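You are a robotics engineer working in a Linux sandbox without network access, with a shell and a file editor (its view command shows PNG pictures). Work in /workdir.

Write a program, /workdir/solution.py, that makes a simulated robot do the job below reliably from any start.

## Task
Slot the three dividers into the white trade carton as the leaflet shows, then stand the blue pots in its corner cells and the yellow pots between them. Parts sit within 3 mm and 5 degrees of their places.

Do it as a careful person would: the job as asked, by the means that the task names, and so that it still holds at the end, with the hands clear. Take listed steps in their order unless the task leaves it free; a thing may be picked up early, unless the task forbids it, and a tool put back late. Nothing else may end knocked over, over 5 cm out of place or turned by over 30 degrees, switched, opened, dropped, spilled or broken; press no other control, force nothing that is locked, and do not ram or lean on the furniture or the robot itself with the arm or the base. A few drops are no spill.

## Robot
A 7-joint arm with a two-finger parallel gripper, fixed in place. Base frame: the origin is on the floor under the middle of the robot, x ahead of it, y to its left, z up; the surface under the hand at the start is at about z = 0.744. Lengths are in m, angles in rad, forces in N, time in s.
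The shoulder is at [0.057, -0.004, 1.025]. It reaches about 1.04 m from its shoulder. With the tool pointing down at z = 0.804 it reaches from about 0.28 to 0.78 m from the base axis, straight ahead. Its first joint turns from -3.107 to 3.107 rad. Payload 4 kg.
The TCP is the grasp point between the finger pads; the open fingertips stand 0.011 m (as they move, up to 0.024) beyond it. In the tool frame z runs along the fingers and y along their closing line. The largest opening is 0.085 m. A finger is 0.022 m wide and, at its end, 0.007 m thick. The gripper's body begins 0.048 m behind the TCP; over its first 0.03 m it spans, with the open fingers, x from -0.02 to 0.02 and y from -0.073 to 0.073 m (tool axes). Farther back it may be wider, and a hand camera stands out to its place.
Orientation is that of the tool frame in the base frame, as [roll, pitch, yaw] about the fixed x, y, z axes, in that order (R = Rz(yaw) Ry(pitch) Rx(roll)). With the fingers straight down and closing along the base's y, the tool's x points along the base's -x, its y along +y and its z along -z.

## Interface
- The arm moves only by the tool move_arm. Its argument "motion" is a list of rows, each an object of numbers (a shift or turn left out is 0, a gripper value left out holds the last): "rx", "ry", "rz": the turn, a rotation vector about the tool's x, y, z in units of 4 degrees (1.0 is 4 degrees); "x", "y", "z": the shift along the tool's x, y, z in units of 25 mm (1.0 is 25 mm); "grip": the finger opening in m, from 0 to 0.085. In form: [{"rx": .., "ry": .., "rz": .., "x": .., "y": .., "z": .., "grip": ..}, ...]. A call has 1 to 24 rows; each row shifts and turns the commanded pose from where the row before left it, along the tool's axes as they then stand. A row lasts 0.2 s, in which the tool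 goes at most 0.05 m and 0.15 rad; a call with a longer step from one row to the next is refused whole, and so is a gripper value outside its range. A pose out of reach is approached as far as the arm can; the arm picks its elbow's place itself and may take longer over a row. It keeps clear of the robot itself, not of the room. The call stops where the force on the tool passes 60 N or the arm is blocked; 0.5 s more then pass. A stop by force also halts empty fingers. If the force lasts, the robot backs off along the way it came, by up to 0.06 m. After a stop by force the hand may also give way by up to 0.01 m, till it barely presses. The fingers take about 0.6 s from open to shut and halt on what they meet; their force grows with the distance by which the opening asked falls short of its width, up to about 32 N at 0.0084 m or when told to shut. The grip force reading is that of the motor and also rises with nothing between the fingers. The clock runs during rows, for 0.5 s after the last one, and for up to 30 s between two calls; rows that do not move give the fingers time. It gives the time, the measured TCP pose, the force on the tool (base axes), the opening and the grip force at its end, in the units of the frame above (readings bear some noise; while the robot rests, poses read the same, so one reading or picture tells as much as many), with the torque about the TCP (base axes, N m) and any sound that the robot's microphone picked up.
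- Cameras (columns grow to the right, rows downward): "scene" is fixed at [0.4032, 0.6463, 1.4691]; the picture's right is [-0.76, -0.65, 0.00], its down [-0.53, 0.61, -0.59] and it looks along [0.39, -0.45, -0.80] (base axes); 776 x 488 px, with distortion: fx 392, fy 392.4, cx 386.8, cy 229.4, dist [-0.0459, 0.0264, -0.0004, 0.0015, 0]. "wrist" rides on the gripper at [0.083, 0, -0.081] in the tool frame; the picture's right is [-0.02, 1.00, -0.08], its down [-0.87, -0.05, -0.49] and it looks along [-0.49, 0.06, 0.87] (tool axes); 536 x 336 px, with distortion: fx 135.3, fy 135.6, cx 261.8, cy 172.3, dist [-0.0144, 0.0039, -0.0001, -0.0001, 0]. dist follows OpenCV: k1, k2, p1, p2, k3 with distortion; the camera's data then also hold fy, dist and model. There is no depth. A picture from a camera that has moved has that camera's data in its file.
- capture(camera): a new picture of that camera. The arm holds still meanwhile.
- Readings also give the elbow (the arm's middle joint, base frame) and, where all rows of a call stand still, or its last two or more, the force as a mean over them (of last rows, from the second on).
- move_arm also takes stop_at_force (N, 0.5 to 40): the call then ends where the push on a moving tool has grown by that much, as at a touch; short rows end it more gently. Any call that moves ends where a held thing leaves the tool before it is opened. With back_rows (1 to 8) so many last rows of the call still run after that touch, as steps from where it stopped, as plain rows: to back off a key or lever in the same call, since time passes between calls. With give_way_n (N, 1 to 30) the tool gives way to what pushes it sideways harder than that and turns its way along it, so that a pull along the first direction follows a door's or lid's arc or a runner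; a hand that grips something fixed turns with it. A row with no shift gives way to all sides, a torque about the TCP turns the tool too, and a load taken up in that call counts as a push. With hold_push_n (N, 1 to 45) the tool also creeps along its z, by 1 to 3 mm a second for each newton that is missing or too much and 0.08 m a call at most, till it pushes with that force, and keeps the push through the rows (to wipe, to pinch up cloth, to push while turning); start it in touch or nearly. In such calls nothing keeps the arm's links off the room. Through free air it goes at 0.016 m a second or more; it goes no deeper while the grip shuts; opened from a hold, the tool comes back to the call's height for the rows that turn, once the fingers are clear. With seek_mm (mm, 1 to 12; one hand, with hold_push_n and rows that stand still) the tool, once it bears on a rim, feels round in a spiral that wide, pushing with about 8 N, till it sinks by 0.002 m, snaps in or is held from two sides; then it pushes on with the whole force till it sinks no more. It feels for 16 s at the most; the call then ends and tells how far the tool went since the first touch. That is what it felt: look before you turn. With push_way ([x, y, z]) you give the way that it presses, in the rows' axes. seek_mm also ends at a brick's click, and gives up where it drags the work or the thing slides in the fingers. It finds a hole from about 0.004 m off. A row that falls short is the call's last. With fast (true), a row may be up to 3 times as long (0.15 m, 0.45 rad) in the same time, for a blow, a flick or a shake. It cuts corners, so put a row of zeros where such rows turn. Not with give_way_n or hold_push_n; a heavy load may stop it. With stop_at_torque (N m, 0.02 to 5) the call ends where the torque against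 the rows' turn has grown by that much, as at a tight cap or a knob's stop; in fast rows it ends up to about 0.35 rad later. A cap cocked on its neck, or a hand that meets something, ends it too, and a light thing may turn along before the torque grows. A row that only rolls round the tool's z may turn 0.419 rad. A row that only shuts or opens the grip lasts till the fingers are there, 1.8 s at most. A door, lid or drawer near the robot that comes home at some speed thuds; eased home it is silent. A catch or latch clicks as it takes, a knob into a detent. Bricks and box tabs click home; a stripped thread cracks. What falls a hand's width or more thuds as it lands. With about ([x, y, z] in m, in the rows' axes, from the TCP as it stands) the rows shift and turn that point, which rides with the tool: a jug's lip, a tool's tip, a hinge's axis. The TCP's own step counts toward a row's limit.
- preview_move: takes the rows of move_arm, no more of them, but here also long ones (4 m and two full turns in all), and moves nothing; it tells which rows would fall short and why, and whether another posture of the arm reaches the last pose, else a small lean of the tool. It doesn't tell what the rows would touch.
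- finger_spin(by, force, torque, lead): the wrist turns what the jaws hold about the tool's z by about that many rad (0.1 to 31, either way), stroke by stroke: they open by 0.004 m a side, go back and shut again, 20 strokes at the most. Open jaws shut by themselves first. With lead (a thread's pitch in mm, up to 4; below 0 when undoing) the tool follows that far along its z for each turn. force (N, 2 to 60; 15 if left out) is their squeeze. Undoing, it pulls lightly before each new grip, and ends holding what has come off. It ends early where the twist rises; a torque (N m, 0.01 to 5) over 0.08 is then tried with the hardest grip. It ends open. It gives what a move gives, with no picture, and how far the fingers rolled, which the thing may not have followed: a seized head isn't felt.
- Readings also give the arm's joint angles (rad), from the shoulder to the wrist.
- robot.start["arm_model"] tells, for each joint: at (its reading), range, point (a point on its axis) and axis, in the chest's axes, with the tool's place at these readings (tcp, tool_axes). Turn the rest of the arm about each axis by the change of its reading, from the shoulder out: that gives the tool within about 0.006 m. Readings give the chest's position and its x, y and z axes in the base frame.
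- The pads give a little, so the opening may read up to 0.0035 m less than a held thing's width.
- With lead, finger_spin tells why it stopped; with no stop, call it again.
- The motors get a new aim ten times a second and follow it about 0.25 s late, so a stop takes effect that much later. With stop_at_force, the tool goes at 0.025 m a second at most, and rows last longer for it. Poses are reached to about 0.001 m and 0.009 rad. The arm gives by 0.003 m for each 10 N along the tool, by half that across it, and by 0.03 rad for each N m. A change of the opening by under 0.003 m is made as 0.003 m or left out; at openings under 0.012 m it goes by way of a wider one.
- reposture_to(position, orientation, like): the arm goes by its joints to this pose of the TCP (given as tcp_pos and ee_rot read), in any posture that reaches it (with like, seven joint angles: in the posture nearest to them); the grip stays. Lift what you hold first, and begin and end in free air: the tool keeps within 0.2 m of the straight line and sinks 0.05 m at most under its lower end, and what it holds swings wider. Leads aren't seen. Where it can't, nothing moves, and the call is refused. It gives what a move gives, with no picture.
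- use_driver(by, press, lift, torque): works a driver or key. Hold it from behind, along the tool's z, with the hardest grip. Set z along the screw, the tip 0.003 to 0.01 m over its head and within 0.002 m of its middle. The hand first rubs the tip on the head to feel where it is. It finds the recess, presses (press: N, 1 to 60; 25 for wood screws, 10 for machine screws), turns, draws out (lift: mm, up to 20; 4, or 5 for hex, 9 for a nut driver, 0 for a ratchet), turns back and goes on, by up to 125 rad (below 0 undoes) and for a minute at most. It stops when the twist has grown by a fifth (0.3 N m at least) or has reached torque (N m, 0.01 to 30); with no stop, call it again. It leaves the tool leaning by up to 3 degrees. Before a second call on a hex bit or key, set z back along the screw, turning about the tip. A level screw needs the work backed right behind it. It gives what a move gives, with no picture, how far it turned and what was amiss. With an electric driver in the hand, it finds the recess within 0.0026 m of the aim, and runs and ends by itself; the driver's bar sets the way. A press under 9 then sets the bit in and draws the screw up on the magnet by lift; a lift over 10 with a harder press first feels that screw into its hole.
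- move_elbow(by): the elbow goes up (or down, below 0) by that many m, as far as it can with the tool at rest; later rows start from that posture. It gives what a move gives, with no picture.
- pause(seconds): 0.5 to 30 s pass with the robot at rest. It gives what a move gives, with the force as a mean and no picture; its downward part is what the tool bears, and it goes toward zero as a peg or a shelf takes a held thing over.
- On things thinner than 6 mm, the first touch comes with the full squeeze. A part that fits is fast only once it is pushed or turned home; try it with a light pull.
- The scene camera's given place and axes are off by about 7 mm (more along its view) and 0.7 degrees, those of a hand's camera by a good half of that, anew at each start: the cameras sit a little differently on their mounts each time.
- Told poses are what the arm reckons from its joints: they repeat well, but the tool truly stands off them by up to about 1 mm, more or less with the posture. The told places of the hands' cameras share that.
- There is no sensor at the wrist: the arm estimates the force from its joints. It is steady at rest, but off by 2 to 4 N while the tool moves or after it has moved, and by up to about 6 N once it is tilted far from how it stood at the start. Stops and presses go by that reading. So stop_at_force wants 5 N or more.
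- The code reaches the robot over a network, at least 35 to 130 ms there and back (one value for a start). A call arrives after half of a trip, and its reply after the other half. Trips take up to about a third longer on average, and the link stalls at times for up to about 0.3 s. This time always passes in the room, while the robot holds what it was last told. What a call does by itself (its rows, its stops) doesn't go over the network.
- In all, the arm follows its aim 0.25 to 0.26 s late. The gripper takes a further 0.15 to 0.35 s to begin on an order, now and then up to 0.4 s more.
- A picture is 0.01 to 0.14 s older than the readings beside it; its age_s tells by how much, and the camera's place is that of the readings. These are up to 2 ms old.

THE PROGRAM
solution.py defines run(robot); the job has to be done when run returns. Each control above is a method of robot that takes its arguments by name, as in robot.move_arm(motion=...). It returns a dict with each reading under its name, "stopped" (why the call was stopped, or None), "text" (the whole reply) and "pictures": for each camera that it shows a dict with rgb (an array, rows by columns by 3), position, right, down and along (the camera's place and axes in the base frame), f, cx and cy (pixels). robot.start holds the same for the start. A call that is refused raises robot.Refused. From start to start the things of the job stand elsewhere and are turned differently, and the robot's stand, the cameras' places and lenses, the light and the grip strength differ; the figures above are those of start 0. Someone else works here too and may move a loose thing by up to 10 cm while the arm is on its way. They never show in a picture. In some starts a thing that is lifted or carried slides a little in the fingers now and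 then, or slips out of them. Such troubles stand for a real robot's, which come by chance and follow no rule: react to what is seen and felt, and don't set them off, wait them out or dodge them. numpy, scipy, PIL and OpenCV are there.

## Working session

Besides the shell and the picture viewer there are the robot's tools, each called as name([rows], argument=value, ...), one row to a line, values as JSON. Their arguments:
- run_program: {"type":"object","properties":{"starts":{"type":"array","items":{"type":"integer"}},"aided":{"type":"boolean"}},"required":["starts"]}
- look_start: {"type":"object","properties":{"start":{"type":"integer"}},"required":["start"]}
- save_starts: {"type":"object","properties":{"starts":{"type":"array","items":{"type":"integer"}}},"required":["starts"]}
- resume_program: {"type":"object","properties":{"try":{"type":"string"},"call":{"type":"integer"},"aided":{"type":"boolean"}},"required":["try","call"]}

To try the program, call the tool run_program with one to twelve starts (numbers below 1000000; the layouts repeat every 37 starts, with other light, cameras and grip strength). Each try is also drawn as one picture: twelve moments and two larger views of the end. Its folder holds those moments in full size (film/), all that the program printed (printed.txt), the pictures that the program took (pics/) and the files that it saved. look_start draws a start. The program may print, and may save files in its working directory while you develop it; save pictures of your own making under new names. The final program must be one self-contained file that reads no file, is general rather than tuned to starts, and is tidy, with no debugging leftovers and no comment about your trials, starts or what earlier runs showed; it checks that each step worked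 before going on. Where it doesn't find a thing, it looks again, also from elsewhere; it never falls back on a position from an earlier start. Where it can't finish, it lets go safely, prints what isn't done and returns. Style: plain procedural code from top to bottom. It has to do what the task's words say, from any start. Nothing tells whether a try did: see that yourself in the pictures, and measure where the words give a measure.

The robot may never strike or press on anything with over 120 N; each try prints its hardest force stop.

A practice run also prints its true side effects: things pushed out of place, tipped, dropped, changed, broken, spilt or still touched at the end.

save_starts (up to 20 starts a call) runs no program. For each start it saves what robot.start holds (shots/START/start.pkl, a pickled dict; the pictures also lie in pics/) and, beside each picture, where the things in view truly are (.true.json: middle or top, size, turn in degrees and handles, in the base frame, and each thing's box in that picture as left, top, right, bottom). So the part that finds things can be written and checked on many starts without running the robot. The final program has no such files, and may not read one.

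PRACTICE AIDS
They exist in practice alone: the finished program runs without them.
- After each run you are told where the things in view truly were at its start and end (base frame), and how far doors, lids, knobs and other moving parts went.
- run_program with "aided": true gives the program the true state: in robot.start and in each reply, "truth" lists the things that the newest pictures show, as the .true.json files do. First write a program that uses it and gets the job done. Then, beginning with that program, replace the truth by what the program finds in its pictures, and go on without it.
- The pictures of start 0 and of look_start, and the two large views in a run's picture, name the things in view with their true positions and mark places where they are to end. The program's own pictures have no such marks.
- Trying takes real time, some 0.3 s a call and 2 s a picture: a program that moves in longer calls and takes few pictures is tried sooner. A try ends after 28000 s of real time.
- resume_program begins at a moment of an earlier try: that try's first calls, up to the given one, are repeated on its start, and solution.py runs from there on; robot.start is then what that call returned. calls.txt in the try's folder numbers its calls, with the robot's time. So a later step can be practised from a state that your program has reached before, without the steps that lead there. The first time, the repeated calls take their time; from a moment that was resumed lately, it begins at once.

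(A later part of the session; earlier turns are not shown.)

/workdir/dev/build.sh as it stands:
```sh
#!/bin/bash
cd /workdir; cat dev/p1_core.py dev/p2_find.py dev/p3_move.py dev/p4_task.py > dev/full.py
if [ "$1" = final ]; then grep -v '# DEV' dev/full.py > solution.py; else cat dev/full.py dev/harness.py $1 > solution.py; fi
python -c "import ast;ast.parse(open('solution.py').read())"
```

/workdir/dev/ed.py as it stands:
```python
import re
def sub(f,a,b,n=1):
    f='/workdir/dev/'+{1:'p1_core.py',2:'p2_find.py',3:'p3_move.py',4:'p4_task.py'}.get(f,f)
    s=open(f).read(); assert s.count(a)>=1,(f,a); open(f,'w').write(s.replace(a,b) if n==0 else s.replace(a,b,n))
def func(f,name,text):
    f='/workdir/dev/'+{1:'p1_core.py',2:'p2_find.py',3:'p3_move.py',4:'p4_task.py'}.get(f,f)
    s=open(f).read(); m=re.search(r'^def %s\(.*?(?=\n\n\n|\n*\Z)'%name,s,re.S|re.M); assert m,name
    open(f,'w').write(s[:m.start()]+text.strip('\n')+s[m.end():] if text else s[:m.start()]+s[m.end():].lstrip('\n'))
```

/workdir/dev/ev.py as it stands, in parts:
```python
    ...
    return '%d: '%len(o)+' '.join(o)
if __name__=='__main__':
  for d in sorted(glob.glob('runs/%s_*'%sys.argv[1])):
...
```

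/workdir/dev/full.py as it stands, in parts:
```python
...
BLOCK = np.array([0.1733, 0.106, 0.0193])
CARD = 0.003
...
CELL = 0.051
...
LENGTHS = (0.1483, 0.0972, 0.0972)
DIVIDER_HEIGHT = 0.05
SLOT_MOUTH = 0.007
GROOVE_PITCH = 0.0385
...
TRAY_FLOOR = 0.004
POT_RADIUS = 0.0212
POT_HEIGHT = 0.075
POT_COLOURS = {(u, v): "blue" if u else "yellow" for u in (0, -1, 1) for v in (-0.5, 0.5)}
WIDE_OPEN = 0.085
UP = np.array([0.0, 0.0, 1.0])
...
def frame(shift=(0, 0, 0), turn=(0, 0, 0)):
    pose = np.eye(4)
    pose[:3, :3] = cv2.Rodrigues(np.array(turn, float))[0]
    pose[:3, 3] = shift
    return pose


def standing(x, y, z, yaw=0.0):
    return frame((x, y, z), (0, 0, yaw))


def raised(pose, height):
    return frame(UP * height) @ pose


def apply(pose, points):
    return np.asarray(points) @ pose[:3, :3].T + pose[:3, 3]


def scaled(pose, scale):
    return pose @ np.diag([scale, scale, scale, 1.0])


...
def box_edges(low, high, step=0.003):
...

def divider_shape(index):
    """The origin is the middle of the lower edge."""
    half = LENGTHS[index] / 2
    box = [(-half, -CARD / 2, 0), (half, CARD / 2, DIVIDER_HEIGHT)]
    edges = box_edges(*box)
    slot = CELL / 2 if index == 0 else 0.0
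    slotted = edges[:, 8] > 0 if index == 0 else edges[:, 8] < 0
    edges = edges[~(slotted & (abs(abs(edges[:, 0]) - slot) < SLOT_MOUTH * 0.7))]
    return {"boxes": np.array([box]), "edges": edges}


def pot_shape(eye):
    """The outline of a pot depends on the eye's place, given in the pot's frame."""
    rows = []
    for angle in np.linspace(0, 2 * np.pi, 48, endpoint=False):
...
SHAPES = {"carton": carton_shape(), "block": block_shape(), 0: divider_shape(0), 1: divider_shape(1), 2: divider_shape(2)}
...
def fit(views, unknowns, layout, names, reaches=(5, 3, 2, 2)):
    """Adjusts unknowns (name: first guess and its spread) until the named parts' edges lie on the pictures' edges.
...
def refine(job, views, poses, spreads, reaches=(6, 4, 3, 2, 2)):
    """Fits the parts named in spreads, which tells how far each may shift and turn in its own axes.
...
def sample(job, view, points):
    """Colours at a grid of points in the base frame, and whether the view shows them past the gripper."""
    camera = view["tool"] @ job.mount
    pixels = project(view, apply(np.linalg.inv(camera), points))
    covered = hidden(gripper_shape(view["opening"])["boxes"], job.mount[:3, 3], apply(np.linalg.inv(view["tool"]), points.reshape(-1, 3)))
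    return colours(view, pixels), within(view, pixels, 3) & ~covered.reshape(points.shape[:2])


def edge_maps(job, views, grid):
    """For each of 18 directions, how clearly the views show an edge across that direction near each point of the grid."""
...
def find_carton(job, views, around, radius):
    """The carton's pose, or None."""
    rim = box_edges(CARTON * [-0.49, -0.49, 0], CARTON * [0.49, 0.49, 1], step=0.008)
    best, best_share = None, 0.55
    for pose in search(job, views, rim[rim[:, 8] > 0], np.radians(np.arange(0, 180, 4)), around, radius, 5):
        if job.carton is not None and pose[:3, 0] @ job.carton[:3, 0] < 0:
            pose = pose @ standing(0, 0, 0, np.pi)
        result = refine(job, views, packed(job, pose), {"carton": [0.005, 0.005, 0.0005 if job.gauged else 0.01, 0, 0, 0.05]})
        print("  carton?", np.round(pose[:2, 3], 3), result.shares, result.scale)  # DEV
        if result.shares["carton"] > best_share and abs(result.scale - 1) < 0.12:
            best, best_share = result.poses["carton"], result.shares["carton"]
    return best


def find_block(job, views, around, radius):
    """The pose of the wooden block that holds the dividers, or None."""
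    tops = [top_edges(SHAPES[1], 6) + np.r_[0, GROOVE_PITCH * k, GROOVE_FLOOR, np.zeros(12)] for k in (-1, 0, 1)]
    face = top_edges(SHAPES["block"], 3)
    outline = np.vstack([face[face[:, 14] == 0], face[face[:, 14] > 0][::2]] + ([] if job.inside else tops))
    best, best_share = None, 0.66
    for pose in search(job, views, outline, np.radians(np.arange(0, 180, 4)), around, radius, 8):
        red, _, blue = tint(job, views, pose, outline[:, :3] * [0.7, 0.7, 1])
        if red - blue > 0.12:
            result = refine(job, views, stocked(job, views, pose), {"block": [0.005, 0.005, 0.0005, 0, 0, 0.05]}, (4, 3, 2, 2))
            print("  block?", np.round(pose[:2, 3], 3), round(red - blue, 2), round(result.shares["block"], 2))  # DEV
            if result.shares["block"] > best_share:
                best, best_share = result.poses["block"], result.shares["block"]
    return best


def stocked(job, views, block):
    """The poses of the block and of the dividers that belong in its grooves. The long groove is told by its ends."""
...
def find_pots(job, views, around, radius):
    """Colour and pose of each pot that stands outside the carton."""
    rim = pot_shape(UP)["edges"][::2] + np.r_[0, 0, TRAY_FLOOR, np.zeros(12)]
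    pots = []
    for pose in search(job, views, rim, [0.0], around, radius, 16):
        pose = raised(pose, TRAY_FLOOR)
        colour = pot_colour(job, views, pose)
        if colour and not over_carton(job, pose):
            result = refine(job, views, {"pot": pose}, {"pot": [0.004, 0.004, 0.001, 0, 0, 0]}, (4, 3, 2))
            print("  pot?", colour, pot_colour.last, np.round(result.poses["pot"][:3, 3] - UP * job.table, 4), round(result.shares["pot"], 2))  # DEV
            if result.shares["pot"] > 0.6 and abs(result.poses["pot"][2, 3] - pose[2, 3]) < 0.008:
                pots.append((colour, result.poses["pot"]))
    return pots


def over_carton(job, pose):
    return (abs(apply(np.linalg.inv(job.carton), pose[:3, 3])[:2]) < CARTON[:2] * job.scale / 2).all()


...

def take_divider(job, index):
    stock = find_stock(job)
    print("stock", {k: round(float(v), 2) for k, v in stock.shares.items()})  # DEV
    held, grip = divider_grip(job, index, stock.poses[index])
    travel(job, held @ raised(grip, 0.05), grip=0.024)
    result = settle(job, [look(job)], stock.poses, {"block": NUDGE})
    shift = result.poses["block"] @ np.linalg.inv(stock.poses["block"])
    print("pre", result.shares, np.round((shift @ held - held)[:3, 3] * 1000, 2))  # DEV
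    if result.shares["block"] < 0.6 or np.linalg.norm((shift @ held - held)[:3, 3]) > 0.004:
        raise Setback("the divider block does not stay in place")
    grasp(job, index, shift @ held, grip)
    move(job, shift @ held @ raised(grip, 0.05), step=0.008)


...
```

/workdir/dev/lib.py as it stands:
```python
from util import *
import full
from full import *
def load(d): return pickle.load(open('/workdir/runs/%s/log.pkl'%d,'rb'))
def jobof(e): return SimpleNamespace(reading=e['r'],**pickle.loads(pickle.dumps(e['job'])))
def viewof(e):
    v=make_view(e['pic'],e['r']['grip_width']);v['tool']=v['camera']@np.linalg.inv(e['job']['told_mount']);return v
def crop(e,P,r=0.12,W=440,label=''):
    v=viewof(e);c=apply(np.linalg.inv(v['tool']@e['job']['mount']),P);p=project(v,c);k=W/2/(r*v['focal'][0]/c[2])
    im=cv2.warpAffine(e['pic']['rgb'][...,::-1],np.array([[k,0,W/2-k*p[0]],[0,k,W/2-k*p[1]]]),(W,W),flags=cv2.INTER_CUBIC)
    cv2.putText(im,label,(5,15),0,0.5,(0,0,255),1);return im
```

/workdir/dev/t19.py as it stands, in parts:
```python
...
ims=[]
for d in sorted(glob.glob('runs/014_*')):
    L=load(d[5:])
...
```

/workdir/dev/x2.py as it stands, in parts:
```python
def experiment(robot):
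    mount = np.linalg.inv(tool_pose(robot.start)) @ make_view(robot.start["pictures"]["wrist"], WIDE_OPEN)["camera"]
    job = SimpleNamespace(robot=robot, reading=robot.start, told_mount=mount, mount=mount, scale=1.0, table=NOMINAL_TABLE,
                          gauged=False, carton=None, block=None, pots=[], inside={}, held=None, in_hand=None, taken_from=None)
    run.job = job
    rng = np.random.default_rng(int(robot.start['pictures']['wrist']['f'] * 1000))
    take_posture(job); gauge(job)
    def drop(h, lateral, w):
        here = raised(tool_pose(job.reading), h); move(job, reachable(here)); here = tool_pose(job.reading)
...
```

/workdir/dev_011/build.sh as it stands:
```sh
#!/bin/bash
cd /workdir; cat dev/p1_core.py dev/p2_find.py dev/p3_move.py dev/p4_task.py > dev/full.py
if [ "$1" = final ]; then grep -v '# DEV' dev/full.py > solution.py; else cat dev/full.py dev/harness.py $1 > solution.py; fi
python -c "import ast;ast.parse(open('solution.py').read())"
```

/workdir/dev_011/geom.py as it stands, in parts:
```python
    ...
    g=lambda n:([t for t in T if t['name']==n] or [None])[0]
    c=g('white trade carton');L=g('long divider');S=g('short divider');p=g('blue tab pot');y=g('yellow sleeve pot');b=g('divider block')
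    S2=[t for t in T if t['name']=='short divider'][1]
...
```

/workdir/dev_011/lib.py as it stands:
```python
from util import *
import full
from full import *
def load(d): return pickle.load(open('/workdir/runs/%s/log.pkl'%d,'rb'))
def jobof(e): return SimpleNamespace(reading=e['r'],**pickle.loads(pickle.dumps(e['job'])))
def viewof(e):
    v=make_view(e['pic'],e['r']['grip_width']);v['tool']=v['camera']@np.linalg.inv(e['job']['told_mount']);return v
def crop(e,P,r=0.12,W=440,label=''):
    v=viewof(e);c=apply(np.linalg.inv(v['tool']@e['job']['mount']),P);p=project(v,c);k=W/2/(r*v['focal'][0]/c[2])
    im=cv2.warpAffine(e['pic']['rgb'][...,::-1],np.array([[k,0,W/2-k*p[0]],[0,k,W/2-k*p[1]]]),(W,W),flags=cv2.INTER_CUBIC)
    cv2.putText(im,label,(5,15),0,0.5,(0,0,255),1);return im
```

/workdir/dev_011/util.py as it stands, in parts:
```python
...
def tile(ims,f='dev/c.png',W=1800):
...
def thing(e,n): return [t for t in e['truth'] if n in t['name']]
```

View /workdir/dev/c.png

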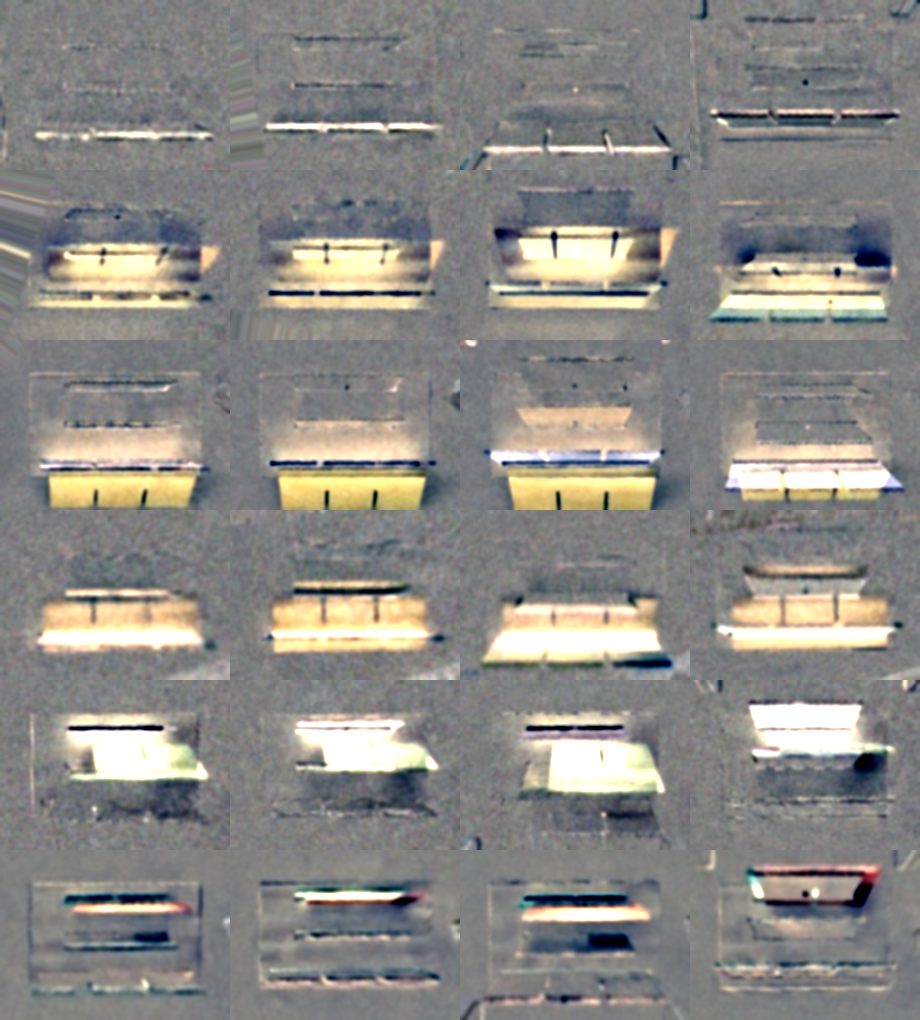

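```bash
cd /workdir/dev; python - <<'E'
from ed import *
func(1,'divider_shape','''
def divider_shape(index):
    """The origin is the middle of the lower edge. The long divider is slotted from above, a short one from below."""
    half = LENGTHS[index] / 2
    box = [(-half, -CARD / 2, 0), (half, CARD / 2, DIVIDER_HEIGHT)]
    edges = box_edges(*box)
    for middle, way in ((-CELL / 2, 1), (CELL / 2, 1)) if index == 0 else ((0.0, -1),):
        slot = box_edges(*np.sort([(middle - SLOT_WIDTH / 2, -CARD / 2, DIVIDER_HEIGHT / 2),
                                   (middle + SLOT_WIDTH / 2, CARD / 2, DIVIDER_HEIGHT * (0.5 + 0.45 * way))], axis=0), step=0.002)
        mouth = (edges[:, 8] == way) & (abs(edges[:, 0] - middle) < SLOT_MOUTH * 0.7)
        slot[:, 6:9] *= -1
        edges = np.vstack([edges[~mouth], slot[slot[:, 5] > 0]])
    return {"boxes": np.array([box]), "edges": edges}
''')
sub(1,'SLOT_MOUTH =','SLOT_WIDTH = 0.0032\nSLOT_MOUTH =')
sub(1,'TRUST =','MAP_STEP = 0.002\nMAP_BORDER = 56\nTRUST =')
func(2,'search','''
def scan(job, views, around, radius, earlier=()):
    """Edge maps of the square round a place, made on demand for each height; edges that earlier views show are left out."""
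    ticks = np.arange(-int(radius / MAP_STEP) - MAP_BORDER, int(radius / MAP_STEP) + MAP_BORDER + 1) * MAP_STEP
    x, y = np.meshgrid(around[0] + ticks, around[1] + ticks, indexing="ij")

    @functools.cache
    def layer(height):
        grid = np.dstack([x, y, np.full_like(x, job.table + height)])
        return np.maximum(edge_maps(job, views, grid) - 0.7 * edge_maps(job, earlier, grid), 0)

    inner = np.s_[MAP_BORDER:-MAP_BORDER, MAP_BORDER:-MAP_BORDER]
    return SimpleNamespace(x=x[inner], y=y[inner], layer=layer)


def search(job, maps, edges, stances, count, layer_step=0.0005):
    """The poses at which the fairly level edges of a part match the maps best; a stance is a pose over a point of the table."""
    size = len(maps.x)
    best, chosen = np.zeros((size, size), np.float32), np.zeros((size, size), int)
    for number, stance in enumerate(stances):
        points, tangents = apply(scaled(stance, job.scale), edges[:, :3]), edges[:, 3:6] @ stance[:3, :3].T
        cells = np.rint(points / [MAP_STEP, MAP_STEP, layer_step]).astype(int) + [MAP_BORDER, MAP_BORDER, 0]
        directions = np.rint(np.arctan2(tangents[:, 0], -tangents[:, 1]) * 18 / np.pi).astype(int) % 18
        score = np.zeros_like(best)
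        for (i, j, k), direction in zip(cells, directions):
            score += maps.layer(k * layer_step)[direction, i:i + size, j:j + size]
        chosen[score > best] = number
        best = np.maximum(best, score)
    poses = []
    search.scores = []  # DEV
    for _ in range(count):
        i, j = np.unravel_index(best.argmax(), best.shape)
        search.scores.append(best[i, j] / len(edges))  # DEV
        poses.append(standing(maps.x[i, j], maps.y[i, j], job.table) @ stances[chosen[i, j]])
        cv2.circle(best, (int(j), int(i)), 15, 0, -1)
    return poses


def turns(degrees, stance=np.eye(4)):
    return [standing(0, 0, 0, yaw) @ stance for yaw in np.radians(np.arange(0, degrees, 4))]
''')
sub(2,'search(job, views, rim[rim[:, 8] > 0], np.radians(np.arange(0, 180, 4)), around, radius, 5)','search(job, scan(job, views, around, radius), rim[rim[:, 8] > 0], turns(180), 5)')
sub(2,'search(job, views, outline, np.radians(np.arange(0, 180, 4)), around, radius, 8)','search(job, scan(job, views, around, radius), outline, turns(180), 8)')
sub(2,'''    rim = pot_shape(UP)["edges"][::2] + np.r_[0, 0, TRAY_FLOOR, np.zeros(12)]
    pots = []
    for pose in search(job, views, rim, [0.0], around, radius, 16):
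        pose = raised(pose, TRAY_FLOOR)
''','''    pots = []
    for pose in search(job, scan(job, views, around, radius), pot_shape(UP)["edges"][::2], [frame(UP * TRAY_FLOOR)], 16):
''')
E
./build.sh; cd ..; cat > dev/t21.py <<'E'
from lib import *
def cases():
  for d in sorted(glob.glob('runs/014_*')):
    L=load(d[5:])
    I=[i for i,e in enumerate(L) if e['tag']=='experiment' and L[i-1]['tag'].endswith('take_divider')]
    for i in I:
        e=L[i+1];job=jobof(e);index=len(job.inside)
        old=[t['centre'] for t in L[i-1]['truth'] if t['name'].endswith('divider')]
        t=max([t for t in e['truth'] if t['name']==('short' if index else 'long')+' divider'],key=lambda t:min(np.linalg.norm(np.subtract(t['centre'],o)) for o in old)-.05*np.linalg.norm(t['centre']-job.taken_from[:3,3]))
        yield '%s:%d'%(d[14:],i),job,index,[viewof(x) for x in L[i-5:i-1]],[viewof(x) for x in L[i:i+4]],t
def hunt(job,index,before,views,known):
    maps=scan(job,views,(job.block[:3,3]*3+job.carton[:3,3])/4,0.15,before)
    E=SHAPES[index]['edges'];E=E[(E[:,1]>0)&(E[:,4]==0)][::2].copy();E[:,1]=0
    C=[]
    for lean,floor in itertools.product(np.radians(range(0,121,15)),(0,BLOCK[2])):
        st=[]
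        for pitch in (0,-.12,.12):
            s=frame(turn=(0,pitch,0))@frame(turn=(lean,0,0))@frame(-UP*DIVIDER_HEIGHT/2)
            st+=turns(360,raised(s,floor+.002-apply(s,E[:,:3])[:,2].min()-(0.008 if pitch and floor and lean<.1 else 0)))
        P=search(job,maps,E,st,2,0.004);C+=list(zip(search.scores,P))
    C.sort(key=lambda c:-c[0]);out=[]
    mid=frame(UP*DIVIDER_HEIGHT/2)
    for sc,p in [(0,known[index])]+C[:14]:
        r=refine(job,views,{**known,index:p},{index:[.004,.004,.004,.15,.06,.06]},(4,3,3,2,2))
        tal=np.array(fit.tally[index]).sum(0);last=fit.last
        b=refine(job,before,r.poses,{index:[0]*6},(2,));tb=np.array(fit.tally[index]).sum(0)
        out.append(dict(sc=sc,p0=p,p=r.poses[index],a=tal[0]/tal[1],b=tb[0]/tb[1],n=tal[1],last=last,lastb=fit.last))
    return out
if __name__=='__main__':
  R={}
  for n,(name,job,index,before,views,t) in enumerate(cases()):
    if n%2!=int(sys.argv[1]): continue
    t0=time.time();known=stocked(job,before[2:],job.block)
    O=hunt(job,index,before,views,known)
    for o in O: o['err']=np.linalg.norm(apply(o['p'],UP*.025*job.scale)-t['centre'])*1000;o['dt']=np.degrees(np.arccos(o['p'][2,2]))-t['tilt']
    R[name]=O
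    f=lambda o:'#%d sc%.2f a%.2f b%.2f n%d e%.0f/%.0f'%([id(x) for x in O].index(id(o)),o['sc'],o['a'],o['b'],o['n'],o['err'],o['dt'])
    good=[o for o in O if o['err']<4 and abs(o['dt'])<8];bad=[o for o in O if not(o['err']<4 and abs(o['dt'])<8)]
    print(name,'T',t['tilt'],'GOOD',f(max(good,key=lambda o:o['a'])) if good else None,'| BAD',f(max(bad,key=lambda o:o['a'])),'%.0fs'%(time.time()-t0),flush=True)
  pickle.dump(R,open('/tmp/hunt%s.pkl'%sys.argv[1],'wb'))
E
export OMP_NUM_THREADS=1; (python dev/t21.py 0 > /tmp/a.txt &  python dev/t21.py 1 > /tmp/b.txt; wait; cat /tmp/a.txt /tmp/b.txt | sort)
```

```text
12:19 T 3 GOOD None | BAD #5 sc0.23 a0.74 b0.43 n317 e5/4 22s
12:28 T 0 GOOD #0 sc0.00 a0.70 b0.66 n282 e3/4 | BAD #5 sc0.24 a0.64 b0.55 n233 e51/6 19s
20:22 T 58 GOOD #2 sc0.44 a0.89 b0.15 n231 e1/-2 | BAD #1 sc0.46 a0.57 b0.33 n404 e7/14 22s
27:19 T 37 GOOD #8 sc0.34 a0.72 b0.20 n515 e1/3 | BAD #1 sc0.45 a0.61 b0.32 n540 e5/18 22s
27:28 T 58 GOOD None | BAD #2 sc0.51 a0.54 b0.39 n243 e56/-54 20s
30:19 T 119 GOOD #2 sc0.61 a0.99 b0.17 n393 e3/3 | BAD #9 sc0.48 a0.86 b0.17 n395 e3/-61 22s
30:28 T 7 GOOD #4 sc0.27 a0.70 b0.50 n204 e4/1 | BAD #5 sc0.24 a0.94 b0.94 n279 e75/52 20s
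30:37 T 0 GOOD #0 sc0.00 a0.93 b0.90 n170 e2/3 | BAD #4 sc0.26 a0.94 b0.94 n279 e110/60 20s
31:19 T 58 GOOD #11 sc0.34 a0.92 b0.42 n334 e1/-1 | BAD #4 sc0.39 a0.73 b0.42 n396 e4/20 23s
31:33 T 1 GOOD #0 sc0.00 a0.79 b0.12 n203 e3/2 | BAD #2 sc0.31 a0.81 b0.44 n258 e7/-0 20s
32:19 T 8 GOOD #1 sc0.26 a0.84 b0.40 n241 e1/3 | BAD #3 sc0.24 a0.82 b0.76 n287 e153/-7 23s
32:33 T 0 GOOD #0 sc0.00 a0.77 b0.68 n134 e2/5 | BAD #12 sc0.21 a0.81 b0.39 n57 e42/7 20s
32:47 T 33 GOOD #1 sc0.43 a0.91 b0.26 n250 e2/-4 | BAD #2 sc0.42 a0.61 b0.36 n295 e6/13 21s
34:19 T 1 GOOD #0 sc0.00 a0.93 b0.90 n147 e0/-0 | BAD #7 sc0.19 a0.78 b0.78 n228 e140/29 23s
34:28 T 0 GOOD None | BAD #0 sc0.00 a0.92 b0.89 n101 e5/4 19s
34:37 T 1 GOOD #1 sc0.38 a0.97 b0.29 n115 e4/2 | BAD #2 sc0.37 a0.96 b0.32 n114 e4/2 19s
35:19 T 58 GOOD #2 sc0.46 a0.86 b0.25 n227 e2/-0 | BAD #4 sc0.44 a0.78 b0.51 n305 e11/32 21s
35:33 T 0 GOOD #0 sc0.00 a0.88 b0.32 n116 e1/0 | BAD #2 sc0.27 a0.76 b0.75 n196 e225/1 19s
5:19 T 90 GOOD #1 sc0.42 a0.87 b0.42 n312 e1/-2 | BAD #5 sc0.36 a0.90 b0.58 n180 e4/13 21s
8:19 T 1 GOOD #0 sc0.00 a0.82 b0.67 n209 e2/2 | BAD #8 sc0.17 a0.89 b0.89 n123 e148/32 21s
8:28 T 11 GOOD #6 sc0.24 a0.85 b0.23 n169 e2/-0 | BAD #14 sc0.21 a0.87 b0.77 n152 e77/79 17s
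8:37 T 5 GOOD #0 sc0.00 a0.79 b0.46 n147 e3/-4 | BAD #13 sc0.21 a0.98 b0.96 n110 e78/61 17s
```

```bash
cd /workdir/dev; python - <<'E'
from ed import *
func(1,'pot_shape','''
def pot_shape(eye, whole=False):
    """The outline of a pot's lid, or of the whole pot, depends on the eye's place, given in the pot's frame."""
    rows = []
    for angle in np.linspace(0, 2 * np.pi, 48, endpoint=False):
        out, along = np.array([np.cos(angle), np.sin(angle), 0]), (-np.sin(angle), np.cos(angle), 0)
        for height, face in ((POT_HEIGHT, UP), (LABEL_FOOT, out), (0, -UP))[:3 if whole else 1]:
            rows.append([*(out * POT_RADIUS + UP * height), *along, *face, *out, 2 * POT_RADIUS, 0.02, 0])
    graze = np.arccos(min(1.0, POT_RADIUS / max(np.hypot(eye[0], eye[1]), 1e-6)))
    for side, drop in itertools.product((-1, 1) if graze > 0.5 else (), np.arange(0.002, 0.072 if whole else 0.018, 0.003)):
        angle = np.arctan2(eye[1], eye[0]) + side * graze
        out, near, far = (np.array([np.cos(angle + side * d), np.sin(angle + side * d), 0]) for d in (0, -0.78, 0.78))
        rows.append([*(out * POT_RADIUS + UP * (POT_HEIGHT - drop)), *UP, *near, *far, POT_RADIUS, POT_RADIUS, 0])
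    corners = [POT_RADIUS * np.array([np.cos(a), np.sin(a), 0]) for a in np.radians([15, 35, 55, 75])]
    return {"boxes": np.array([[-c * 0.99, c * 0.99 + UP * POT_HEIGHT] for c in corners]), "edges": np.array(rows)}
''')
sub(1,'POT_COLOURS =','LABEL_FOOT = 0.045\nPOT_COLOURS =')
E
./build.sh; cd ..; cat > /tmp/m.py <<'E'
import sys;sys.path.insert(0,'/workdir/dev')
from lib import *
ims=[]
for d in ('012_start12','012_start24','012_start23'):
  L=load(d)
  for nm in ('sleeve pot','tab pot'):
    best=None
    for e in L:
        if not e['job']['gauged']: continue
        job=jobof(e);v=viewof(e);eye=(v['tool']@job.mount)[:3,3]
        for t in thing(e,nm):
            c=np.array(t['centre']);r=eye-c;el=np.degrees(np.arctan2(r[2],np.hypot(*r[:2])))
            if over_carton(job,frame(c)) or t['tilt']>2: continue
            side=np.cross(UP,r);side/=np.linalg.norm(side)
            x,z=np.meshgrid(np.arange(-32,32,.3)*.001,np.arange(100,-25,-.3)*.001)
            G=c+(x[...,None]*side+(z[...,None]-.0375)*UP)*job.scale
            if not sample(job,v,G[::20,::20])[1].all(): continue
            if any(0.01<np.dot(np.subtract(u['centre'],c)[:2],r[:2]/np.hypot(*r[:2]))<.13 and abs(np.dot(np.subtract(u['centre'],c),side))<.05 for u in e['truth'] if u['name'].endswith('pot')): continue
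            q=np.linalg.norm(r)/np.cos(np.radians(el))**2
            if best is None or q<best[0]: best=(q,job,v,G,el)
    im=np.ascontiguousarray(sample(*best[1:4])[0].clip(0,255).astype(np.uint8)[...,::-1])
    for z in range(0,80,15): cv2.line(im,(25,int((100-z)/.3)),(36,int((100-z)/.3)),(0,0,255));cv2.line(im,(177,int((100-z)/.3)),(188,int((100-z)/.3)),(0,0,255));cv2.putText(im,str(z),(2,int((100-z)/.3)+4),0,.4,(0,0,255))
    ims.append(im)
tile(ims,W=1400)
E
python /tmp/m.py
```

```text
(no output)
```

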